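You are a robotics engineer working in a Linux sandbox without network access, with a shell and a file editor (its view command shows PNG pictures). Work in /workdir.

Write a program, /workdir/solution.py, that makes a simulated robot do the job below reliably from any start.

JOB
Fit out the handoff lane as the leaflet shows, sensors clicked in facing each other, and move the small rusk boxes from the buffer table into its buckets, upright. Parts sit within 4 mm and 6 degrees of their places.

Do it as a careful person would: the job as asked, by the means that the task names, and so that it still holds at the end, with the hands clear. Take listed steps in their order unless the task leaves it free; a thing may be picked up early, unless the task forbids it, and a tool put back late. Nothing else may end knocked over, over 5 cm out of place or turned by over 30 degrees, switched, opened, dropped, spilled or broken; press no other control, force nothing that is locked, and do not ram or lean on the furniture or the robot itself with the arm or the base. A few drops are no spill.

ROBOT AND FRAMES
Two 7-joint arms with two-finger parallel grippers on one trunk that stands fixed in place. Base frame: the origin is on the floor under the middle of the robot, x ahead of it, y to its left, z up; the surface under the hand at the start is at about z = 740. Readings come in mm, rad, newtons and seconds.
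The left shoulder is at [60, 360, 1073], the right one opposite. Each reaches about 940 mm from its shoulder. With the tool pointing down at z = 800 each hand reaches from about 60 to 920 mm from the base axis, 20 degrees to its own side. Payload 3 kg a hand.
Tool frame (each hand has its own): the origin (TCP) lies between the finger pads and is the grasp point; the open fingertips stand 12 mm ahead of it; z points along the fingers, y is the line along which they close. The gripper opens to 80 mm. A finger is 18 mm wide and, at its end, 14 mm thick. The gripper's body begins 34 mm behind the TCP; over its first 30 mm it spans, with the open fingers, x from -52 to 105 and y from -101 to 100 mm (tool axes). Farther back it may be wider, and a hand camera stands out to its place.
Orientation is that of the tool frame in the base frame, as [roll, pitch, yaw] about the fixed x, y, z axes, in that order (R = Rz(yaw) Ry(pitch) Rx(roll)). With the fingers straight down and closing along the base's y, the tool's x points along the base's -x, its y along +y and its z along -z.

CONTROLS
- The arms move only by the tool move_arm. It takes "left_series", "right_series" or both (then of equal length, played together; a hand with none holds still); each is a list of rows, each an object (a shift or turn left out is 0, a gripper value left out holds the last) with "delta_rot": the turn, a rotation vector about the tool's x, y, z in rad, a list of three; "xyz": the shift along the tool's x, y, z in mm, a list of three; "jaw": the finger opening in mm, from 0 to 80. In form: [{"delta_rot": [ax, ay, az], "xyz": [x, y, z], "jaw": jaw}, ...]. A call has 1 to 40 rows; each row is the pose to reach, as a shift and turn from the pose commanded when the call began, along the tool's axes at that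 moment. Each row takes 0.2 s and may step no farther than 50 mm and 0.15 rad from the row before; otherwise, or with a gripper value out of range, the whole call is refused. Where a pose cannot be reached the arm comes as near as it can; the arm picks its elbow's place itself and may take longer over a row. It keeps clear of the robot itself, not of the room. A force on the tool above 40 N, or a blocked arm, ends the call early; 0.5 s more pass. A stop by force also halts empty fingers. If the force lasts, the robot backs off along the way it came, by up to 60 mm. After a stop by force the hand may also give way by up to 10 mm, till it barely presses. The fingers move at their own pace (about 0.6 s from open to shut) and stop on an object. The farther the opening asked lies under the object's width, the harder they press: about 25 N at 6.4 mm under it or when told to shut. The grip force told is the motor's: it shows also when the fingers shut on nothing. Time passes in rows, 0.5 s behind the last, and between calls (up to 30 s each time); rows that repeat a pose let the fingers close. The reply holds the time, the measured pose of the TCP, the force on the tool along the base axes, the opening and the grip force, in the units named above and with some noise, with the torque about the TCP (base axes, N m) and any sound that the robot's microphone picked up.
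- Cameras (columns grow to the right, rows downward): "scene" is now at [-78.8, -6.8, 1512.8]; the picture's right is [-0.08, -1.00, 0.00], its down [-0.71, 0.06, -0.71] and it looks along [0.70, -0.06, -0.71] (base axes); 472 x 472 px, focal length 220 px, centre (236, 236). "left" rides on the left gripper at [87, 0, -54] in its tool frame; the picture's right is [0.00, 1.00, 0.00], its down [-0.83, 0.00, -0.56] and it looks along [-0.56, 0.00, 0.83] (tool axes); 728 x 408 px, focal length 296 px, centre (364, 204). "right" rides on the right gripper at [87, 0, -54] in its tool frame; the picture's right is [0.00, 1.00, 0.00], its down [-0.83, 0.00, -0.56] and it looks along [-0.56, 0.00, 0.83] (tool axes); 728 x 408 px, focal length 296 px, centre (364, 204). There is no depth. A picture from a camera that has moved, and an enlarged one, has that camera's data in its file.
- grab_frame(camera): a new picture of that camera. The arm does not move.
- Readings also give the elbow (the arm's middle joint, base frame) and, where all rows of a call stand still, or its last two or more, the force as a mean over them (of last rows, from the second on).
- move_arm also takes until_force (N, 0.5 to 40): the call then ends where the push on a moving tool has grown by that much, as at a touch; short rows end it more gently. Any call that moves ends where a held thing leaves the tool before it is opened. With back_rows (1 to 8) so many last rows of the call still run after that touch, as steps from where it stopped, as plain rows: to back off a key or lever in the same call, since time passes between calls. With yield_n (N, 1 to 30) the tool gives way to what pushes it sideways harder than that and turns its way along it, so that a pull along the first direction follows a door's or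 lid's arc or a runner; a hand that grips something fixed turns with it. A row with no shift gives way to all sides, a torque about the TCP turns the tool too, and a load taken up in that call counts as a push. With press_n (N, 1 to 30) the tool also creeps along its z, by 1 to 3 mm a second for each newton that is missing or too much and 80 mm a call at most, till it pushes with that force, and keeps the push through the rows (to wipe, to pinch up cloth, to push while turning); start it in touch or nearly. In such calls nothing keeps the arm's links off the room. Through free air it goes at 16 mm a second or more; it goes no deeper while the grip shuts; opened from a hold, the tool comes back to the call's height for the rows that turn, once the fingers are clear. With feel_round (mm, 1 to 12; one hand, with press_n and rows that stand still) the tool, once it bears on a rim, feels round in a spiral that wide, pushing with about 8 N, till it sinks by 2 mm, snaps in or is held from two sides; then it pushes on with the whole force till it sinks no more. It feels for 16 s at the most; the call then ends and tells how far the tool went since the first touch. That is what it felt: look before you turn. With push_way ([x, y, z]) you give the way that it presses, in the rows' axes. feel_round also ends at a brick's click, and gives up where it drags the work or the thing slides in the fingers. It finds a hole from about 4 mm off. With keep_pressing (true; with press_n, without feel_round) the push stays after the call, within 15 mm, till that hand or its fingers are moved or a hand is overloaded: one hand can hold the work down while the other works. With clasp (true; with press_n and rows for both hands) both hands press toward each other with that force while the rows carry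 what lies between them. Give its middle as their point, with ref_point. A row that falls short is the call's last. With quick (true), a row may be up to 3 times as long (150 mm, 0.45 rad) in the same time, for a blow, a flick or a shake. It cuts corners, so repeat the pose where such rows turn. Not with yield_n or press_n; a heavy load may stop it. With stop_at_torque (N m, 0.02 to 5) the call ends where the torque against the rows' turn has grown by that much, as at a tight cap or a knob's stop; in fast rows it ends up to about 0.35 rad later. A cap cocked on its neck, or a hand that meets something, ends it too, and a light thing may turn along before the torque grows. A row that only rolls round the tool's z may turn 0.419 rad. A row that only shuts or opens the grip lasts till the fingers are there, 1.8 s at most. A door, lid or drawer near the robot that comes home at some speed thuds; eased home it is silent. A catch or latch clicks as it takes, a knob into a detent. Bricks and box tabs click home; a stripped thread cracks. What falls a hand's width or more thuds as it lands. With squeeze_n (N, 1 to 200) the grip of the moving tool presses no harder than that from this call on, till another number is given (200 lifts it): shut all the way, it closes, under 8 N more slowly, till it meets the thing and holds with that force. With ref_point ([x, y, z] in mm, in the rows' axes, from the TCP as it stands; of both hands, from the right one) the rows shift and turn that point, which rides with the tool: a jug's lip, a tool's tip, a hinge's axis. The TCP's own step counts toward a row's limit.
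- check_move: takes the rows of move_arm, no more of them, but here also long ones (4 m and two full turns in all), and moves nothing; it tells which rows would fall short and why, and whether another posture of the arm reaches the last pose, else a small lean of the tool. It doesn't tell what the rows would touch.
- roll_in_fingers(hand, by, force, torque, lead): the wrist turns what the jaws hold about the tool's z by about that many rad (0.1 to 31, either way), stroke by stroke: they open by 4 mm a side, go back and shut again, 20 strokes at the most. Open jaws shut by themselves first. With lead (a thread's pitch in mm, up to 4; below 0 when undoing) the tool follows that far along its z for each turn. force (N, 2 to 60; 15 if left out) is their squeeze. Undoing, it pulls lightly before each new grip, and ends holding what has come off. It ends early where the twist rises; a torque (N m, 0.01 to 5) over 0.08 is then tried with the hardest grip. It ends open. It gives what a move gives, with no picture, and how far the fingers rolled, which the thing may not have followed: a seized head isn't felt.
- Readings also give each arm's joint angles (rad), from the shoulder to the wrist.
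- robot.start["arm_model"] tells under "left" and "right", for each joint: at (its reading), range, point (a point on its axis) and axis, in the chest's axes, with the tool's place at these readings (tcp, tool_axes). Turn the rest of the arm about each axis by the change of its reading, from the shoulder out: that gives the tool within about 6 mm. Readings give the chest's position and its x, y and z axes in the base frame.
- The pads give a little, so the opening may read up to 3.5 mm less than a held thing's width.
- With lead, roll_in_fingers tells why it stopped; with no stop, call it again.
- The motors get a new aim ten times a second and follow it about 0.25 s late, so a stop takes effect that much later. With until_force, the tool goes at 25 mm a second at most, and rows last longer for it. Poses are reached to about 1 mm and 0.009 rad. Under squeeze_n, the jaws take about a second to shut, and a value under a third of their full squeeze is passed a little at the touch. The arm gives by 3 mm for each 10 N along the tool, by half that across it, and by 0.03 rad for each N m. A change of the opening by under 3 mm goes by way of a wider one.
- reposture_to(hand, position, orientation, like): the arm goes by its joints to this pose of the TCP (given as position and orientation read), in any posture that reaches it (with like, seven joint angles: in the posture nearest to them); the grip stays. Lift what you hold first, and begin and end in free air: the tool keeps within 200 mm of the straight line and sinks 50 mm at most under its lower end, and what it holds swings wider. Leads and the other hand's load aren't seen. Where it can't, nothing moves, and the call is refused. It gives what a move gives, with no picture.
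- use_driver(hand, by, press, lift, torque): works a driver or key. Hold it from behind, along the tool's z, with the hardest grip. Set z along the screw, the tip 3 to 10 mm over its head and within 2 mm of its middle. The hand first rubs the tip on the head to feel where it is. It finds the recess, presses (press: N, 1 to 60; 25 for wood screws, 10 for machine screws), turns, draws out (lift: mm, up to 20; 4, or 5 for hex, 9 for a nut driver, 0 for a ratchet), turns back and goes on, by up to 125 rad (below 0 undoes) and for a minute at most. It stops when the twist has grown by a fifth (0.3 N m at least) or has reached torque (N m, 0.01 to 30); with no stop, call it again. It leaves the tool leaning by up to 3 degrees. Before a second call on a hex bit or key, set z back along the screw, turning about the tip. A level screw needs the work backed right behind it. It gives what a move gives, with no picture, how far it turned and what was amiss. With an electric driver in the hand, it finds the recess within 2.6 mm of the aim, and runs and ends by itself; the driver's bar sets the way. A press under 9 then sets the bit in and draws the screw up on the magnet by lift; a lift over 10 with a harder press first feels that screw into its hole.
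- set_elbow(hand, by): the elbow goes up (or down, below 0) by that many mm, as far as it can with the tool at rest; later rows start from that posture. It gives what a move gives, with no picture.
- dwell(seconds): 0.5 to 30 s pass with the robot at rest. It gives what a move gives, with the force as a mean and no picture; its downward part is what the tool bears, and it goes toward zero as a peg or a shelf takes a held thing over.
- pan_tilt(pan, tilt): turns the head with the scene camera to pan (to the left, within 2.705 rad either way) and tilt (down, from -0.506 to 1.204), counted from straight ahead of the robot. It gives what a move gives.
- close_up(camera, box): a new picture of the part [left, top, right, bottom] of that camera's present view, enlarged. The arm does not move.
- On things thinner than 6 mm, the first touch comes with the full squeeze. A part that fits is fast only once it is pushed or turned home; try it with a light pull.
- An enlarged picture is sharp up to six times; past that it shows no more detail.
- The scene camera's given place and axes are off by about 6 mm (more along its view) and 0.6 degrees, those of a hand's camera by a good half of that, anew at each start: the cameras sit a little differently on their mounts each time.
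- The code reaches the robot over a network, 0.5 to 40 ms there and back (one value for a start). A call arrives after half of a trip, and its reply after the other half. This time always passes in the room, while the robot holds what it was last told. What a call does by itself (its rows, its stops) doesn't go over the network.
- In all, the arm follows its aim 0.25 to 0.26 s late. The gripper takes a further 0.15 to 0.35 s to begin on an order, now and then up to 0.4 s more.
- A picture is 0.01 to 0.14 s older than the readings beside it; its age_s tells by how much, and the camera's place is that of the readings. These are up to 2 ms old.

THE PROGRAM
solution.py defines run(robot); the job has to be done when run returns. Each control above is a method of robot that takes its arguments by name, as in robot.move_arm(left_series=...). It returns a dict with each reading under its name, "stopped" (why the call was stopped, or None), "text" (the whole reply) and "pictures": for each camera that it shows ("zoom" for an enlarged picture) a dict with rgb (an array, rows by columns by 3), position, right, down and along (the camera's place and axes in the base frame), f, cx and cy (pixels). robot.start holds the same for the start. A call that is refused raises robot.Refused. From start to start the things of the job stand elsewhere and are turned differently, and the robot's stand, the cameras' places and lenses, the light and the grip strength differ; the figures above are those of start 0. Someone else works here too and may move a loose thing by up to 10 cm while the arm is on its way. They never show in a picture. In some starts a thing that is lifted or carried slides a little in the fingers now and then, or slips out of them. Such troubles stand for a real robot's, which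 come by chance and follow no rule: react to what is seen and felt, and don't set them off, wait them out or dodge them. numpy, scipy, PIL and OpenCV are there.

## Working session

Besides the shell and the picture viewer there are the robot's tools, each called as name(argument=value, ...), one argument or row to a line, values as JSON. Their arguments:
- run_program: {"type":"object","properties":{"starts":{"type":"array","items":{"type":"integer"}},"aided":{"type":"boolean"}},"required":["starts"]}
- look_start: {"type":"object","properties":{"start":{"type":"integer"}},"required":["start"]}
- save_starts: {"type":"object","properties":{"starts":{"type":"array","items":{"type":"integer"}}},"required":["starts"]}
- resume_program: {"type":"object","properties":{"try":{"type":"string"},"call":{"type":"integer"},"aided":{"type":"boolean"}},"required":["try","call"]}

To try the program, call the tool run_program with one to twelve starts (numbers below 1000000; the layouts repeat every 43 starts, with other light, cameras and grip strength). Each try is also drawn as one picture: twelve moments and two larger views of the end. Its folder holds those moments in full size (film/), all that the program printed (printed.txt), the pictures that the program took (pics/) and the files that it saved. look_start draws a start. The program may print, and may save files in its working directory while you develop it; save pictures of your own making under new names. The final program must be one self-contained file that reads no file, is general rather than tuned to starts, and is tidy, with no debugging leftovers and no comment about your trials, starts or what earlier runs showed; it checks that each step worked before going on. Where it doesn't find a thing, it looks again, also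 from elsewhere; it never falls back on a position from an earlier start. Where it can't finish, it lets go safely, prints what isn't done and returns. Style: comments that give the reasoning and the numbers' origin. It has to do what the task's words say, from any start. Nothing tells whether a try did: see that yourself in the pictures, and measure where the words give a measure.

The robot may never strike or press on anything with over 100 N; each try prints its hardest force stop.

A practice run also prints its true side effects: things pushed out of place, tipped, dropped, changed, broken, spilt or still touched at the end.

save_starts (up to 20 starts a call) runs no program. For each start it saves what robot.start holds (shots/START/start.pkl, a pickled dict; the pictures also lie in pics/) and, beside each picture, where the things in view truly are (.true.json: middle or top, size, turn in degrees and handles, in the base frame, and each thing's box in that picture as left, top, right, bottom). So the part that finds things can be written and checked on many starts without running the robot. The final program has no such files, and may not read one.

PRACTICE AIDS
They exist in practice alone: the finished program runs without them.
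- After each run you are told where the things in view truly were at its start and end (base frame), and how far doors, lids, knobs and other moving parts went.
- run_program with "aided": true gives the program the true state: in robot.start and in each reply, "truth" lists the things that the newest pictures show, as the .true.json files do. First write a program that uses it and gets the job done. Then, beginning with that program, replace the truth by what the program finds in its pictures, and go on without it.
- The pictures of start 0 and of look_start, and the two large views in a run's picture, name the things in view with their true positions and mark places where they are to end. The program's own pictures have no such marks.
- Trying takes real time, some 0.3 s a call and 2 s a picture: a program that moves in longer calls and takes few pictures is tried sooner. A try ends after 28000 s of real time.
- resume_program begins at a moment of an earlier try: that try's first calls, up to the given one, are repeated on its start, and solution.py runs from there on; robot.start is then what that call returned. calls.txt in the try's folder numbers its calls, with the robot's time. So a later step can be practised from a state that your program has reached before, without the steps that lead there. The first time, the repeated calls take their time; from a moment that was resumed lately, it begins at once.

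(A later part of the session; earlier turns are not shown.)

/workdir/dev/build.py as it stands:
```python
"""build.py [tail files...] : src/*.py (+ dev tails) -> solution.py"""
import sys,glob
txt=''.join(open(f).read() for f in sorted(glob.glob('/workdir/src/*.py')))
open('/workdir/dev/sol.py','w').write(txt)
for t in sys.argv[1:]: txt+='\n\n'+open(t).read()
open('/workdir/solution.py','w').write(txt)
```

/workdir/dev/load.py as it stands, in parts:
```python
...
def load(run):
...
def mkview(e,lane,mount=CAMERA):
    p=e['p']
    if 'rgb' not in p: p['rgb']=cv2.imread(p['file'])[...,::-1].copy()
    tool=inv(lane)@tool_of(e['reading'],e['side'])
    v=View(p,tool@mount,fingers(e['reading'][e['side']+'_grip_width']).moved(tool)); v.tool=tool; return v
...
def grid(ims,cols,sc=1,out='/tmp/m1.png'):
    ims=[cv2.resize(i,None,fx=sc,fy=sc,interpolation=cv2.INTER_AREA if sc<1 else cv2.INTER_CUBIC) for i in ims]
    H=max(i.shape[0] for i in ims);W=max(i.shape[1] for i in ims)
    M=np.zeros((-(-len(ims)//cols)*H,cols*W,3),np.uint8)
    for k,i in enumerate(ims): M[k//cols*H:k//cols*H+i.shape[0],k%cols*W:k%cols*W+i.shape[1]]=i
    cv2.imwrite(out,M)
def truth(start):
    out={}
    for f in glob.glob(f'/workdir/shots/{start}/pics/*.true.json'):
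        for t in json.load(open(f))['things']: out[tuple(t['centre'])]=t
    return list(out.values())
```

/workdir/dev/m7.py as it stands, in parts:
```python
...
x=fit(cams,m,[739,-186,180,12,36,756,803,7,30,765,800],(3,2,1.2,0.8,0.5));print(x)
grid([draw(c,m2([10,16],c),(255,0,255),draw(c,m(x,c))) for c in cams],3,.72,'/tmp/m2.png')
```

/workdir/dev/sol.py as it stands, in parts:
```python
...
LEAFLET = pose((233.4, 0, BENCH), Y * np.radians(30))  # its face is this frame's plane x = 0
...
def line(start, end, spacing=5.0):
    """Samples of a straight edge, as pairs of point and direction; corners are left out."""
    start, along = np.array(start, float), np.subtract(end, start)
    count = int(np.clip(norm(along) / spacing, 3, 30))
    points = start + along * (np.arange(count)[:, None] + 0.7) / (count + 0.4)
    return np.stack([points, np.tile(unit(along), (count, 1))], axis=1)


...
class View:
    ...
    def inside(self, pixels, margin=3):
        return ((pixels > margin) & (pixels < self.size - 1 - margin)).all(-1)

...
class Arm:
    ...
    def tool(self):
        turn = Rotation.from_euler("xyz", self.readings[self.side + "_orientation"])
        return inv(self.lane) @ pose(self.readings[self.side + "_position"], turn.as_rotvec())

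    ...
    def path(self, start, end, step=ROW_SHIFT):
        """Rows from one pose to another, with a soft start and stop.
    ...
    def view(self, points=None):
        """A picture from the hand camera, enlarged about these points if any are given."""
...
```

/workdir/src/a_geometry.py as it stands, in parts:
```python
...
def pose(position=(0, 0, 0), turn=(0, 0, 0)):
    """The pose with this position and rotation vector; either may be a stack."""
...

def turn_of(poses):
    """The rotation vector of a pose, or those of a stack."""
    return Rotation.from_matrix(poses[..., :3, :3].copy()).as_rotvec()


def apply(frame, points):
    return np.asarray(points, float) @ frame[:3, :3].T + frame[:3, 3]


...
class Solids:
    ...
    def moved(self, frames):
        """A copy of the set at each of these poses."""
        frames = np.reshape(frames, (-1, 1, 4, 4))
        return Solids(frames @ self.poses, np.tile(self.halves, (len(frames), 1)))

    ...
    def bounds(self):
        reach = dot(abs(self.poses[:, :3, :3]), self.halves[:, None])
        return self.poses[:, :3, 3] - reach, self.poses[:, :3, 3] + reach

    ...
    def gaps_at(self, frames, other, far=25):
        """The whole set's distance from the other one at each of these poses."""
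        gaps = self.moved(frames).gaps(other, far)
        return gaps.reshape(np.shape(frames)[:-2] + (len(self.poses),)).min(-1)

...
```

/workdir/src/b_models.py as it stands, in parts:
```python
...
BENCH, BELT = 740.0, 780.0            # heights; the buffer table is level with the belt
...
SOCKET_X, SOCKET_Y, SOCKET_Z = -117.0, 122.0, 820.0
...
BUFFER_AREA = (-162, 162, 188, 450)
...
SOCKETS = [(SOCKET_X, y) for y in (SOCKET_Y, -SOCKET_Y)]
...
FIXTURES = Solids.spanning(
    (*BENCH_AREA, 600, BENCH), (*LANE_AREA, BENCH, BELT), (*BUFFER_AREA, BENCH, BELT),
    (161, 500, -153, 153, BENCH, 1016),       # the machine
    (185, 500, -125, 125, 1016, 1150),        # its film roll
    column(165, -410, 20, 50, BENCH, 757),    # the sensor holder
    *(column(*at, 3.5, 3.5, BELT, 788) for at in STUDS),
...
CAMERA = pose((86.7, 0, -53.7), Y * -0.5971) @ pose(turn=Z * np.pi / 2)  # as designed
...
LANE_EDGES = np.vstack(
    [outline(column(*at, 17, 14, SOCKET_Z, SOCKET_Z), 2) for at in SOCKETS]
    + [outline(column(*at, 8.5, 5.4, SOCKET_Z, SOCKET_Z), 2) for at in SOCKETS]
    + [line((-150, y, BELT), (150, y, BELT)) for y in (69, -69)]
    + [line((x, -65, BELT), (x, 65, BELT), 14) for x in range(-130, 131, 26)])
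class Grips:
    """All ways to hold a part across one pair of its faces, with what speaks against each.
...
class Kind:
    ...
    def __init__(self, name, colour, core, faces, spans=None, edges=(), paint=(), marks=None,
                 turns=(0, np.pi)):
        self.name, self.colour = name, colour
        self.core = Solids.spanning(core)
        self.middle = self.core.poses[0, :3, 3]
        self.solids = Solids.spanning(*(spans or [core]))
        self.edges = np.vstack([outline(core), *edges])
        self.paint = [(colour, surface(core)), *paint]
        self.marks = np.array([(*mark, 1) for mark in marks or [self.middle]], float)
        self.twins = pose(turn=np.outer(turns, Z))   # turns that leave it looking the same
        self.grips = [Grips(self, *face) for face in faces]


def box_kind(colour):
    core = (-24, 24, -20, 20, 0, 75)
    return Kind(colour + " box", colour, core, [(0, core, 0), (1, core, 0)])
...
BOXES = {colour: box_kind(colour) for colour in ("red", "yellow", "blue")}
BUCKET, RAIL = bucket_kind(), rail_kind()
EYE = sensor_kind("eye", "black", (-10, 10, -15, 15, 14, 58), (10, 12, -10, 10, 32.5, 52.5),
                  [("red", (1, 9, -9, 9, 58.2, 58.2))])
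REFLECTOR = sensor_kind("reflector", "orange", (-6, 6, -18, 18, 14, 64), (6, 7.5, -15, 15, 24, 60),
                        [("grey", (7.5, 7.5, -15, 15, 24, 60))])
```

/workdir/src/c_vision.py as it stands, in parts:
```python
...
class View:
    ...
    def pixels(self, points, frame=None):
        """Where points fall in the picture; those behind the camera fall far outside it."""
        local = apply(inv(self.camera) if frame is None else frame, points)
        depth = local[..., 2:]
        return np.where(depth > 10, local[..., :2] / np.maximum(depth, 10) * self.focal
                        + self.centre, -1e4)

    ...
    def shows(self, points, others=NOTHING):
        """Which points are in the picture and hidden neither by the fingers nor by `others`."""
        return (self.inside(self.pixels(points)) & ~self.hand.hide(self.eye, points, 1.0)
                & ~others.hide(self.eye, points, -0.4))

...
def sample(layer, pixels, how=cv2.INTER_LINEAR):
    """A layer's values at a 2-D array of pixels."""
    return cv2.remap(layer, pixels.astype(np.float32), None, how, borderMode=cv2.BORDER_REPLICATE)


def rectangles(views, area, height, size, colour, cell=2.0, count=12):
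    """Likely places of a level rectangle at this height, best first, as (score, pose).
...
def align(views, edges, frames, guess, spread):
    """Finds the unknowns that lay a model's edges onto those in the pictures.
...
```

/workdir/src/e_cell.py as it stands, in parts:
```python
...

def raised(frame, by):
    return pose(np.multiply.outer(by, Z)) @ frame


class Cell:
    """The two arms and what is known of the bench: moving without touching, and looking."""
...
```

View /tmp/m1.png

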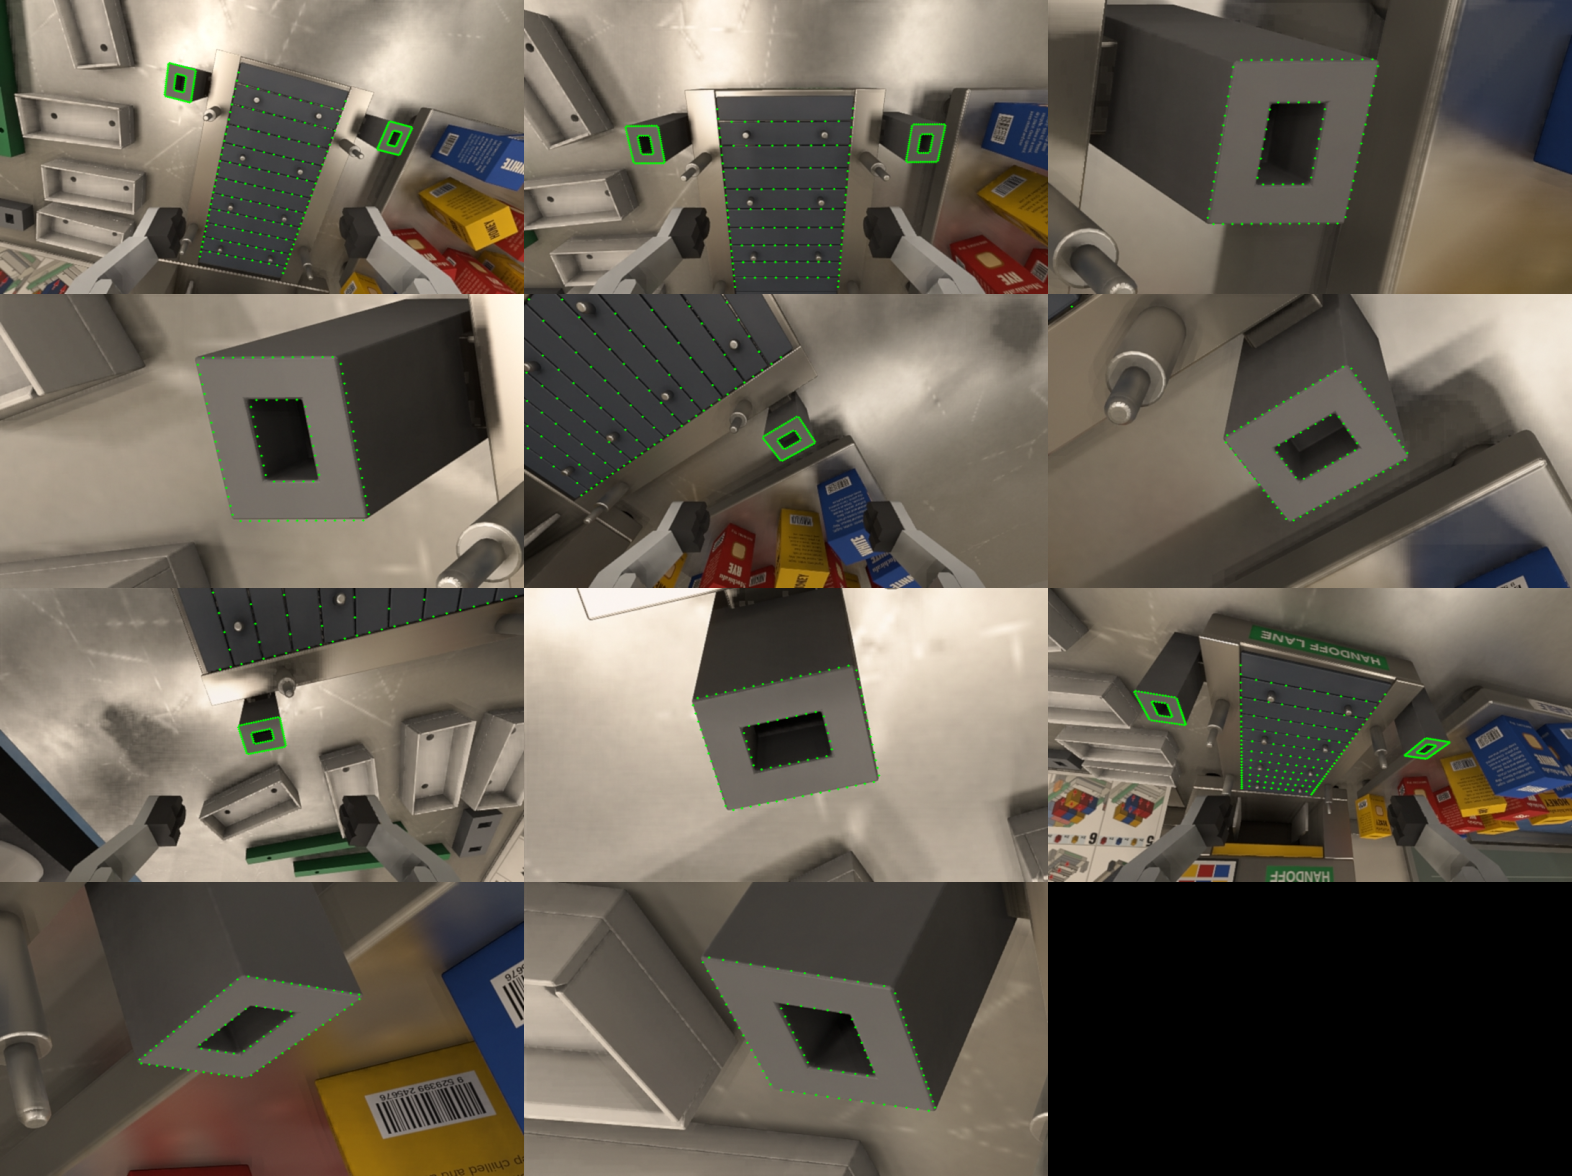

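```bash
cd /workdir; cat >> src/c_vision.py <<'EOF'


def fit(kind, guess, views, spread, others, pivot=None):
    """A part's pose in these views, and the evidence for it, from 0 to 1.

    `spread` holds the three shifts and three turns by which the guess may be off, along
    and about the axes of `pivot` (if left out: the lane's axes at the part's middle).
    """
    pivot = pose(apply(guess, kind.middle)) if pivot is None else pivot

    def placed(change):
        return pivot @ pose(change[:3], change[3:]) @ inv(pivot) @ guess

    def shown(view, points):
        at = placed(change)
        return view.shows(apply(at, points), others + kind.solids.moved(at))

    change = np.zeros(6)
    for narrowing in (1, 0.25):
        sights = [(view, kind.edges[shown(view, kind.edges[:, 0])]) for view in views]
        sights = [(view, edges) for view, edges in sights if len(edges) > len(kind.edges) / 12]
        if not sights:
            return guess, 0.0
        views, edges = zip(*sights)
        change, agreement = align(
            views, edges, lambda change: [inv(view.camera) @ placed(change) for view in views],
            change, narrowing * np.array(spread, float))
    paint = 1.0
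    for colour, points in kind.paint:
        shares = np.concatenate([
            sample(view.colour(colour), view.pixels(apply(placed(change), points))[None])[0][
                shown(view, points)] for view in views])
        if len(shares):
            paint = min(paint, shares.mean() / 0.6)   # print and marks cover up to 40 %
    return placed(change), agreement.mean() * paint
EOF
python - <<'EOF'
p='/workdir/src/b_models.py'; s=open(p).read()
s=s.replace('''        self.grips = [Grips(self, *face) for face in faces]
''','''        self.grips = [Grips(self, *face) for face in faces]
        # How it can rest on each of its sides, with its middle over the origin; upright first.
        sides = pose(turn=np.pi / 2 * np.array([0 * X, X, -X, Y, -Y, 2 * X])) @ pose(-self.middle)
        self.rests = [raised(side, -self.solids.moved(side).bounds()[0][:, 2].min()) for side in sides]
''')
open(p,'w').write(s)
p='/workdir/src/e_cell.py'; s=open(p).read()
r='''def raised(frame, by):
    return pose(np.multiply.outer(by, Z)) @ frame


'''
s=s.replace(r,''); open(p,'w').write(s)
p='/workdir/src/a_geometry.py'; s=open(p).read()
s=s.replace('def turn_of',r+'def turn_of'); open(p,'w').write(s)
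EOF
python dev/build.py
cat >> dev/load.py <<'EOF'
def calib(E):
    e=E[0]; lane=e['note']['lane']; v=mkview(e,lane)
    c=[rectangles([v],(x-40,x+40,y-40,y+40),SOCKET_Z,(17,10.8),'black',1,3) for x,y in SOCKETS]
    a,b=c[0][0][1][:3,3],c[1][0][1][:3,3]
    lane=lane@pose((a+b)/2,Z*np.arctan2(b[0]-a[0],a[1]-b[1]))@pose((-SOCKET_X,0,-SOCKET_Z))
    V=[mkview(e,lane) for e in E if e['note'].get('tag') in('lane','cal','calz')]
    def ff(views): return lambda x:[inv(v.tool@CAMERA@pose(x[4:7],x[7:10]))@pose(x[:3],Z*x[3]) for v in views]
    x=np.zeros(10)
    for k,sp in enumerate((1,0.3,0.1)):
        use=[v for v in V if v.focal<400 or k>0]
        for v,F in zip(use,ff(use)(x)): v.camera=inv(F)
        ed=[LANE_EDGES[v.shows(LANE_EDGES[:,0],FIXTURES)] for v in use]
        keep=[i for i,q in enumerate(ed) if len(q)>5]; use=[use[i] for i in keep]; ed=[ed[i] for i in keep]
        x,ag=align(use,ed,ff(use),x,sp*np.array([4,4,0.3,0.02,4,4,5,.008,.008,.008]))
    return lane@pose(x[:3],Z*x[3]),CAMERA@pose(x[4:7],x[7:10])
EOF
cat > /tmp/t.py <<'EOF'
import sys; sys.path.insert(0,'dev')
from load import *
ims=[]
for st in (0,7,10):
    log,P=load(f'008_start{st}'); TR=truth(st)
    for side,tag,kinds,area,sup in(('left','buffer',list(BOXES.values()),BUFFER_AREA,BELT),('right','bench',[BUCKET,RAIL,EYE,REFLECTOR],(-400,230,-680,60),BENCH)):
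        E=[e for e in P if e['side']==side]; lane,mount=calib(E)
        V=[mkview(e,lane,mount) for e in E if e['note'].get('tag')==tag]
        for kind in kinds:
            t=time.time(); rest=kind.rests[0]; low,high=kind.core.moved(rest).bounds()
            R=rectangles(V,area,sup+high[0,2],(high-low)[0,:2],kind.colour,2,7); print(st,kind.name,round(time.time()-t,2))
            for sc,at in R:
              for flip in ((0,) if len(kind.twins)>1 else (0,np.pi)):
                g=raised(at,-high[0,2])@pose(turn=Z*flip)@rest; t=time.time()
                if kind.solids.gaps_at(g,FIXTURES)<-5: continue
                T,q=fit(kind,g,V,(2,2,.3,.003,.003,0.08 if kind is not RAIL else .02),FIXTURES); B=lane@T
                d=min(TR,key=lambda r:norm(r['centre'][:2]-B[:2,3])); dd=B[:2,3]-d['centre'][:2]
                print('    %.2f %.2f'%(sc,q),T[:3,3],(dd,round((np.degrees(turn_of(B)[2])-d['yaw'])%180-90,1)) if norm(dd)<15 else '',round(time.time()-t,2))
EOF
python /tmp/t.py
```

```text
0 red box 0.26
    0.76 0.64 [ 41.59 244.18 779.91] (array([-0.28, -0.56]), np.float64(0.3)) 0.13
    0.76 0.66 [-132.97  395.9   779.97] (array([0.2 , 0.21]), np.float64(1.4)) 0.1
    0.73 0.67 [-36.91 308.75 780.01] (array([0.23, 0.04]), np.float64(0.3)) 0.11
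    0.71 0.70 [ 41.13 321.84 779.94] (array([0.28, 0.1 ]), np.float64(-0.5)) 0.12
    0.23 0.28 [ 37.6  288.37 780.  ]  0.28
    0.21 0.22 [-104.05  389.99  779.99]  0.14
0 yellow box 0.31
    0.78 0.62 [110.86 227.81 779.93]  0.13
    0.78 0.70 [ 41.11 391.81 779.96] (array([0.28, 0.07]), np.float64(0.0)) 0.15
    0.78 0.66 [-56.31 384.24 779.98] (array([-0.14,  0.53]), np.float64(0.3)) 0.13
    0.77 0.67 [-34.42 233.04 779.93] (array([-0.29,  0.33]), np.float64(0.2)) 0.13
    0.30 0.21 [ 86.27 243.51 780.  ]  0.14
    0.28 0.24 [-52.49 255.44 780.01]  0.2
    0.22 0.27 [-84.92 387.88 780.  ]  0.14
0 blue box 0.37
    0.78 0.73 [-127.51  294.29  779.95] (array([-0.37, -0.39]), np.float64(-0.2)) 0.11
    0.76 0.57 [111.74 396.46 779.95] (array([ 0.92, -0.3 ]), np.float64(-0.2)) 0.15
    0.76 0.62 [117.11 329.63 779.95] (array([ 0.26, -0.13]), np.float64(-0.5)) 0.13
    0.74 0.63 [-125.95  221.29  780.  ]  0.11
    0.35 0.14 [ 84.67 395.25 780.02]  0.19
    0.34 0.11 [ 90.7  334.56 780.03]  0.2
    0.26 0.17 [-100.21  305.69  780.  ]  0.12
0 bucket 2.83
    0.85 0.60 [ 174.97 -251.8   740.08] (array([-0.54, -0.59]), np.float64(0.2)) 0.24
    0.84 0.53 [-102.03 -509.97  740.08] (array([-1.28,  0.04]), np.float64(0.2)) 0.31
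    0.77 0.57 [-201.56 -179.75  740.18] (array([-0.86,  0.54]), np.float64(-0.4)) 0.28
    0.77 0.53 [ -15.95 -263.68  739.93] (array([-0.49,  0.08]), np.float64(0.3)) 0.3
0 rail 3.71
    0.61 0.71 [ -19.66 -429.65  740.02] (array([-0.68,  0.12]), np.float64(-0.0)) 0.17
    0.59 0.77 [ -42.5  -387.05  740.05] (array([-0.4 , -0.22]), np.float64(-0.4)) 0.16
    0.42 0.47 [  16.05 -429.05  740.19]  0.32
    0.39 0.51 [   1.48 -389.6   740.15]  0.25
    0.32 0.53 [  -5.89 -389.19  740.15]  0.2
    0.30 0.16 [ -37.14 -412.89  740.  ]  0.2
    0.29 0.17 [ -26.99 -412.28  740.01]  0.17
0 eye 0.96
    0.46 0.00 [ -64.65 -147.97  739.91]  0.28
    0.46 0.51 [ -64.42 -148.3   739.95]  0.19
    0.42 0.00 [-204.97 -666.7   739.97]  0.14
    0.42 0.00 [-204.95 -666.71  739.97]  0.16
    0.39 0.00 [ 109.9  -667.75  739.95]  0.14
    0.39 0.00 [ 109.88 -671.11  740.  ]  0.12
    0.39 0.00 [ 166.82 -667.14  739.96]  0.13
    0.39 0.00 [ 166.77 -670.8   740.02]  0.11
    0.37 0.00 [-159.55 -123.3   739.98]  0.21
    0.37 0.00 [-159.66 -123.29  739.99]  0.28
    0.36 0.00 [ 140.75 -672.44  739.97]  0.15
    0.36 0.00 [ 140.61 -672.47  739.97]  0.14
0 reflector 1.41
    0.61 0.55 [  73.79 -186.94  739.93]  0.21
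    0.61 0.54 [  73.89 -186.72  739.93]  0.23
7 red box 0.43
    0.77 0.68 [-40.68 309.9  779.95] (array([-0.7 , -0.95]), np.float64(-0.1)) 0.17
    0.73 0.67 [-107.29  382.1   779.96] (array([-0.29,  0.27]), np.float64(-0.2)) 0.11
    0.72 0.64 [ 36.35 344.21 779.99] (array([ 0.34, -0.65]), np.float64(0.3)) 0.14
    0.71 0.63 [ 58.96 229.29 779.93] (array([-0.08, -0.58]), np.float64(0.4)) 0.15
    0.23 0.21 [  5.63 340.43 780.  ]  0.24
7 yellow box 0.42
    0.81 0.52 [123.84 227.29 780.01]  0.13
    0.78 0.65 [-41.57 394.3  779.98] (array([-0.57,  0.46]), np.float64(-0.0)) 0.15
    0.77 0.70 [ 34.83 421.65 779.96] (array([ 0.83, -0.21]), np.float64(0.1)) 0.15
    0.77 0.61 [-35.64 241.36 779.93] (array([-0.69, -0.48]), np.float64(0.5)) 0.21
    0.30 0.25 [ 93.74 228.02 780.03]  0.21
    0.27 0.31 [ 21.16 395.64 780.01]  0.18
    0.24 0.21 [-55.26 261.73 780.01]  0.18
7 blue box 0.42
    0.77 0.67 [100.17 298.4  780.01] (array([-0.86, -0.48]), np.float64(-0.4)) 0.16
    0.76 0.47 [-119.81  309.41  779.95] (array([-0.84, -0.41]), np.float64(-0.6)) 0.13
    0.74 0.64 [-122.31  222.72  779.98]  0.1
    0.74 0.61 [125.61 387.31 779.94] (array([ 0.6 , -0.57]), np.float64(-0.2)) 0.16
    0.35 0.20 [ 96.52 384.94 780.01]  0.23
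    0.25 0.10 [ 60.27 299.57 779.98]  0.19
    0.24 0.19 [-125.25  267.17  779.99]  0.21
7 bucket 3.46
    0.83 0.58 [-216.15 -182.67  740.15] (array([-0.61, -0.25]), np.float64(0.2)) 0.26
    0.82 0.51 [  56.46 -210.77  739.92] (array([-1.08,  0.93]), np.float64(-0.1)) 0.25
    0.82 0.56 [ 144.26 -236.39  739.93] (array([-1.35,  0.07]), np.float64(0.2)) 0.29
    0.70 0.52 [ -49.03 -233.94  740.  ] (array([-0.63,  0.04]), np.float64(-0.2)) 0.3
7 rail 3.8
    0.69 0.70 [ -98.73 -376.41  739.61] (array([-0.71, -0.3 ]), np.float64(0.2)) 0.24
    0.60 0.59 [ -30.89 -437.21  739.78] (array([-1.03, -0.28]), np.float64(0.1)) 0.24
    0.42 0.38 [  12.74 -437.    739.88]  0.31
    0.36 0.35 [   3.98 -437.04  739.92]  0.43
    0.33 0.26 [ -31.07 -429.42  739.99] (array([-1.19,  7.5 ]), np.float64(5.1)) 0.28
    0.30 0.25 [ -67.41 -437.14  739.85]  0.31
    0.25 0.23 [ -74.7  -437.15  739.89]  0.44
7 eye 1.38
    0.44 0.00 [-156.01 -123.69  739.99]  0.2
    0.44 0.00 [-156.11 -123.68  739.99]  0.16
    0.39 0.13 [  72.98 -517.61  740.04]  0.21
    0.39 0.54 [  72.08 -516.93  739.9 ]  0.17
    0.39 0.00 [  53.32 -513.78  740.1 ]  0.22
    0.39 0.00 [  52.47 -513.    739.99]  0.2
    0.36 0.00 [-198.32 -663.47  739.98]  0.13
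    0.36 0.00 [-197.77 -663.85  739.99]  0.15
    0.30 0.00 [  78.84 -663.25  739.91]  0.17
    0.30 0.00 [  78.92 -663.25  739.91]  0.18
    0.30 0.00 [  67.39 -670.77  740.08]  0.33
    0.30 0.00 [  66.8  -663.38  739.91]  0.22
    0.28 0.00 [  51.95 -663.48  739.95]  0.26
    0.28 0.00 [  51.92 -663.48  739.95]  0.19
7 reflector 1.32
    0.44 0.57 [ -88.88 -495.56  739.84]  0.19
    0.44 0.00 [ -88.57 -495.63  739.93]  0.24
10 red box 0.43
    0.74 0.68 [-115.04  389.09  779.99] (array([-0.19,  0.32]), np.float64(1.7)) 0.13
    0.74 0.72 [-41.67 324.13 779.95] (array([0.23, 0.41]), np.float64(-0.1)) 0.16
    0.72 0.71 [ 39.43 229.38 779.91] (array([ 0.4 , -0.27]), np.float64(0.3)) 0.16
    0.68 0.74 [ 55.82 325.64 779.95] (array([ 0.72, -0.  ]), np.float64(0.2)) 0.18
    0.26 0.12 [ 24.59 266.63 779.98]  0.19
10 yellow box 0.43
    0.78 0.69 [ 45.03 386.52 779.94] (array([-0.12, -0.14]), np.float64(0.6)) 0.16
    0.78 0.69 [-35.86 401.24 779.95] (array([-0.02,  0.52]), np.float64(-0.5)) 0.14
    0.77 0.68 [-50.66 248.27 779.93] (array([0.3 , 0.54]), np.float64(-0.5)) 0.16
    0.42 0.76 [139.65 196.97 779.99]  0.1
    0.30 0.29 [109.37 204.02 780.03]  0.14
    0.28 0.31 [ 16.01 386.64 780.  ]  0.17
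    0.22 0.13 [-38.8  279.99 780.  ]  0.2
10 blue box 0.38
    0.79 0.56 [-137.15  303.51  779.97] (array([-0.24,  0.71]), np.float64(0.5)) 0.1
    0.76 0.58 [-124.27  228.72  779.96]  0.11
    0.76 0.66 [132.73 286.43 779.97] (array([-0.34, -0.15]), np.float64(0.5)) 0.13
    0.75 0.43 [128.92 362.15 779.92] (array([-0.21,  0.57]), np.float64(0.2)) 0.15
    0.38 0.20 [102.77 290.6  780.  ]  0.17
    0.37 0.22 [-133.76  273.7   780.  ]  0.14
    0.34 0.14 [ 99.14 363.66 780.02]  0.2
10 bucket 2.74
    0.85 0.62 [ 157.47 -259.69  739.91] (array([-0.54,  0.58]), np.float64(0.1)) 0.23
    0.83 0.61 [  70.02 -246.54  739.87] (array([-0.04,  0.4 ]), np.float64(-0.0)) 0.26
    0.80 0.70 [-169.24 -258.75  740.17] (array([-1.25,  0.3 ]), np.float64(-0.0)) 0.23
    0.79 0.55 [ -27.57 -271.72  739.82] (array([-0.53,  0.87]), np.float64(0.6)) 0.27
10 rail 3.58
    0.69 0.70 [ -78.53 -379.37  740.05] (array([-1.09,  0.02]), np.float64(-0.5)) 0.18
    0.60 0.67 [  -5.26 -446.29  740.15] (array([-0.57,  0.38]), np.float64(0.1)) 0.2
    0.37 0.40 [  -3.9  -443.33  739.92] (array([0.78, 3.34]), np.float64(0.9)) 0.27
    0.33 0.17 [ -12.12 -439.2   740.03] (array([-7.45,  7.45]), np.float64(6.2)) 0.23
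    0.29 0.22 [ -78.96 -387.    740.03] (array([-1.49, -7.6 ]), np.float64(4.2)) 0.23
    0.29 0.48 [  11.41 -446.68  740.13]  0.39
10 eye 0.95
    0.49 0.00 [-157.23 -121.77  739.99]  0.3
    0.49 0.00 [-160.72 -122.53  740.  ]  0.19
    0.43 0.00 [-206.16 -663.83  739.96]  0.15
    0.43 0.00 [-205.62 -666.55  740.01]  0.14
    0.37 0.00 [ 102.34 -670.31  739.94]  0.12
    0.37 0.00 [ 102.35 -670.32  739.94]  0.1
    0.35 0.00 [-109.05 -663.8   739.99]  0.12
    0.35 0.00 [-106.73 -665.28  740.06]  0.15
10 reflector 1.09
    0.54 0.65 [ 104.72 -535.16  739.88]  0.24
    0.54 0.00 [ 104.7  -535.28  739.89]  0.21
```

```bash
cd /workdir; cat > /tmp/t.py <<'EOF'
import sys; sys.path.insert(0,'dev')
from load import *
ims=[]
for st in (0,7,10):
    log,P=load(f'008_start{st}')
    E=[e for e in P if e['side']=='right']; lane,mount=calib(E)
    v=mkview([e for e in E if e['note'].get('tag')=='panel'][0],lane,mount)
    us,vs=np.meshgrid(np.arange(470,610,.3),np.arange(160,-10,-.3))
    px=v.pixels(apply(LEAFLET,np.dstack([0*us,-us,vs]))); im=sample(v.rgb,px)[...,::-1].astype(np.uint8).copy()
    for u in(523,535.5,548):
        for w in(107,82.5,57.5,33): cv2.circle(im,(int((u-470)/.3),int((160-w)/.3)),3,(255,255,255),-1)
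    for u in(498,575): cv2.circle(im,(int((u-470)/.3),int((160-33)/.3)),3,(255,255,255),-1)
    ims.append(im)
for st in (0,7,10):
    log,P=load(f'008_start{st}'); e=[e for e in P if e['note'].get('tag')=='card'][0]
    ims.append(cv2.imread(e['p']['file'])[::-1,::-1][:,130:597])
grid(ims,3)
EOF
python /tmp/t.py
```

```text
(no output)
```

View /tmp/m1.png

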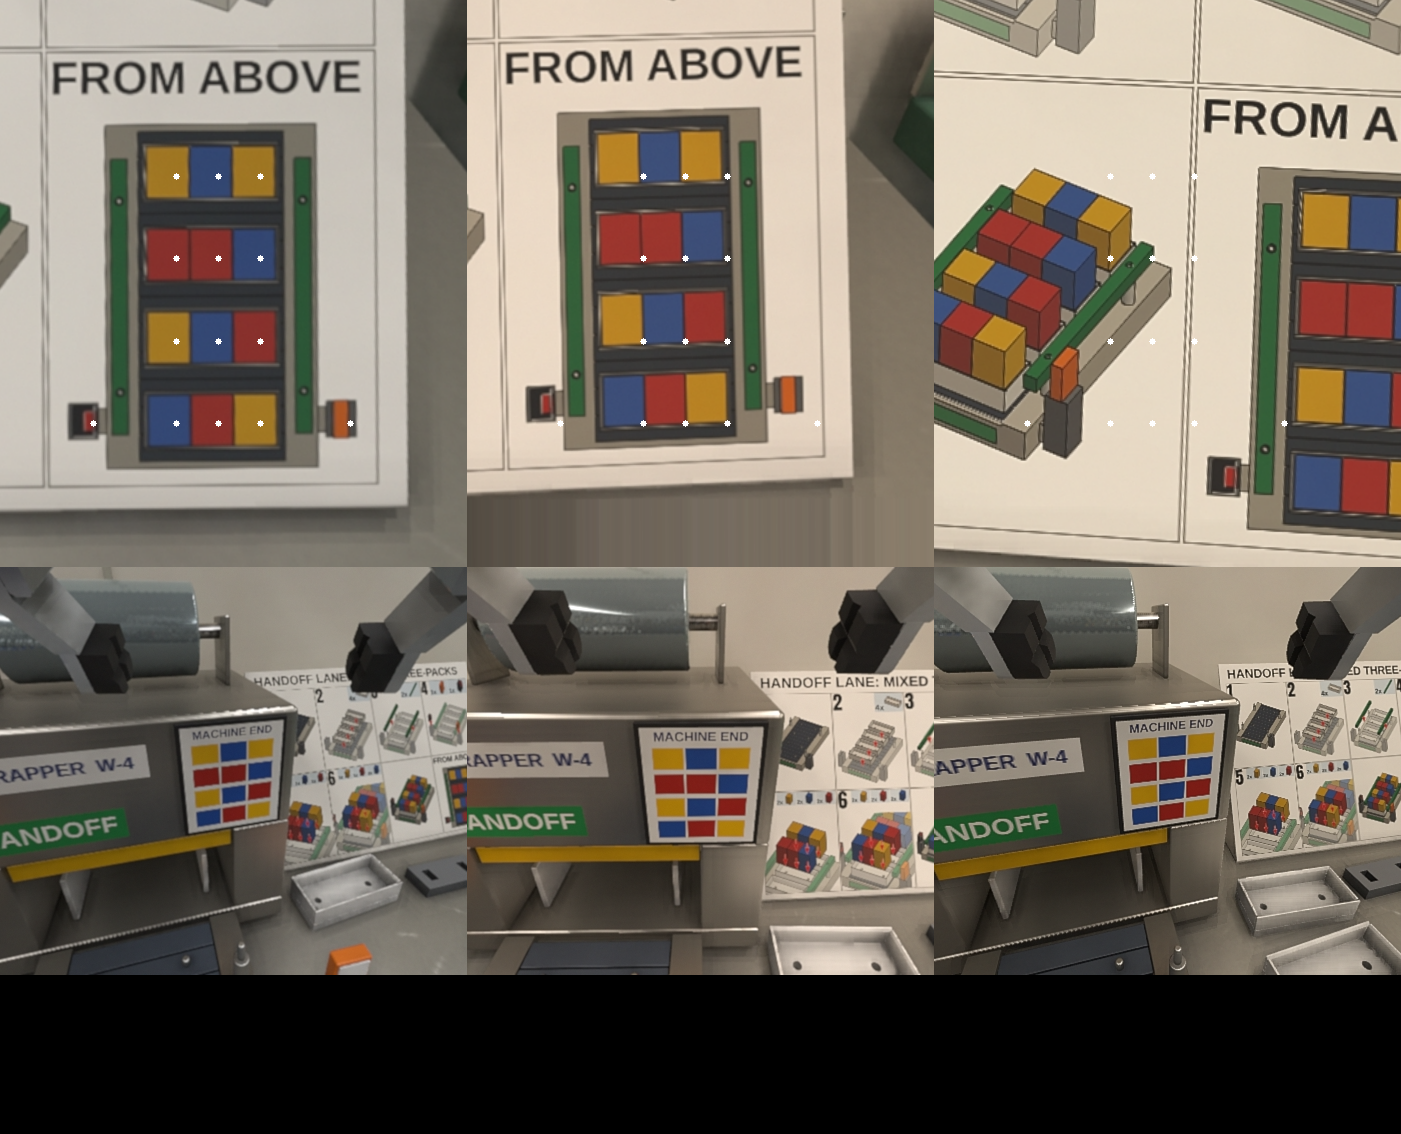

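```bash
cd /workdir; cat > /tmp/t.py <<'EOF'
import sys; sys.path.insert(0,'dev')
from load import *
def flat(v,F,u0,u1,v0,v1,k,step=20):
    us,vs=np.meshgrid(np.arange(u0,u1,1/k),np.arange(v1,v0,-1/k))
    px=v.pixels(apply(F,np.dstack([0*us,-us,vs]))); im=sample(v.rgb,px,cv2.INTER_CUBIC)[...,::-1].clip(0,255).astype(np.uint8).copy()
    im[~v.inside(px)]=0
    for u in np.arange(np.ceil(u0/step)*step,u1,step): x=int((u-u0)*k); cv2.line(im,(x,0),(x,8),(0,255,255)); cv2.putText(im,'%d'%u,(x-8,18),0,.3,(0,255,255))
    for w in np.arange(np.ceil(v0/step)*step,v1,step): y=int((v1-w)*k); cv2.line(im,(0,y),(8,y),(0,255,255)); cv2.putText(im,'%d'%w,(10,y+3),0,.3,(0,255,255))
    return im
ims=[]
for st in (0,7,10):
    log,P=load(f'008_start{st}')
    E=[e for e in P if e['side']=='right']; lane,mount=calib(E)
    V=[mkview(e,lane,mount) for e in E if e['note'].get('tag') in('bench','leaflet')]
    print(st,[(round(s,2),a[:2,3].round(1),turn_of(a)[2].round(2)) for s,a in rectangles(V[:4],(100,230,-500,-320),757,(100,40),'grey',1.5,2)])
    if st==0:
        cv2.imwrite('/tmp/m2.png',flat(V[-1],LEAFLET,150,620,-15,330,3))
    E=[e for e in P if e['side']=='left']; lane,mount=calib(E)
    V=[mkview(e,lane,mount) for e in E if e['note'].get('tag') in('buffer',)]
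    F=pose((0,0,780),Y*np.pi/2)
    ims+=[flat(v,F,-480,-160,-200,200,1.2) for v in V]
grid(ims,5)
EOF
python /tmp/t.py
```

```text
0 [(0.48, array([ 166.2, -409. ]), np.float64(1.57)), (0.32, array([ 175.8, -339.6]), np.float64(0.03))]
7 [(0.44, array([ 164.8, -409. ]), np.float64(1.57)), (0.23, array([ 182.7, -365.6]), np.float64(0.07))]
10 [(0.6, array([ 163.2, -410.5]), np.float64(1.57)), (0.4, array([ 163.2, -383.5]), np.float64(1.57))]
```

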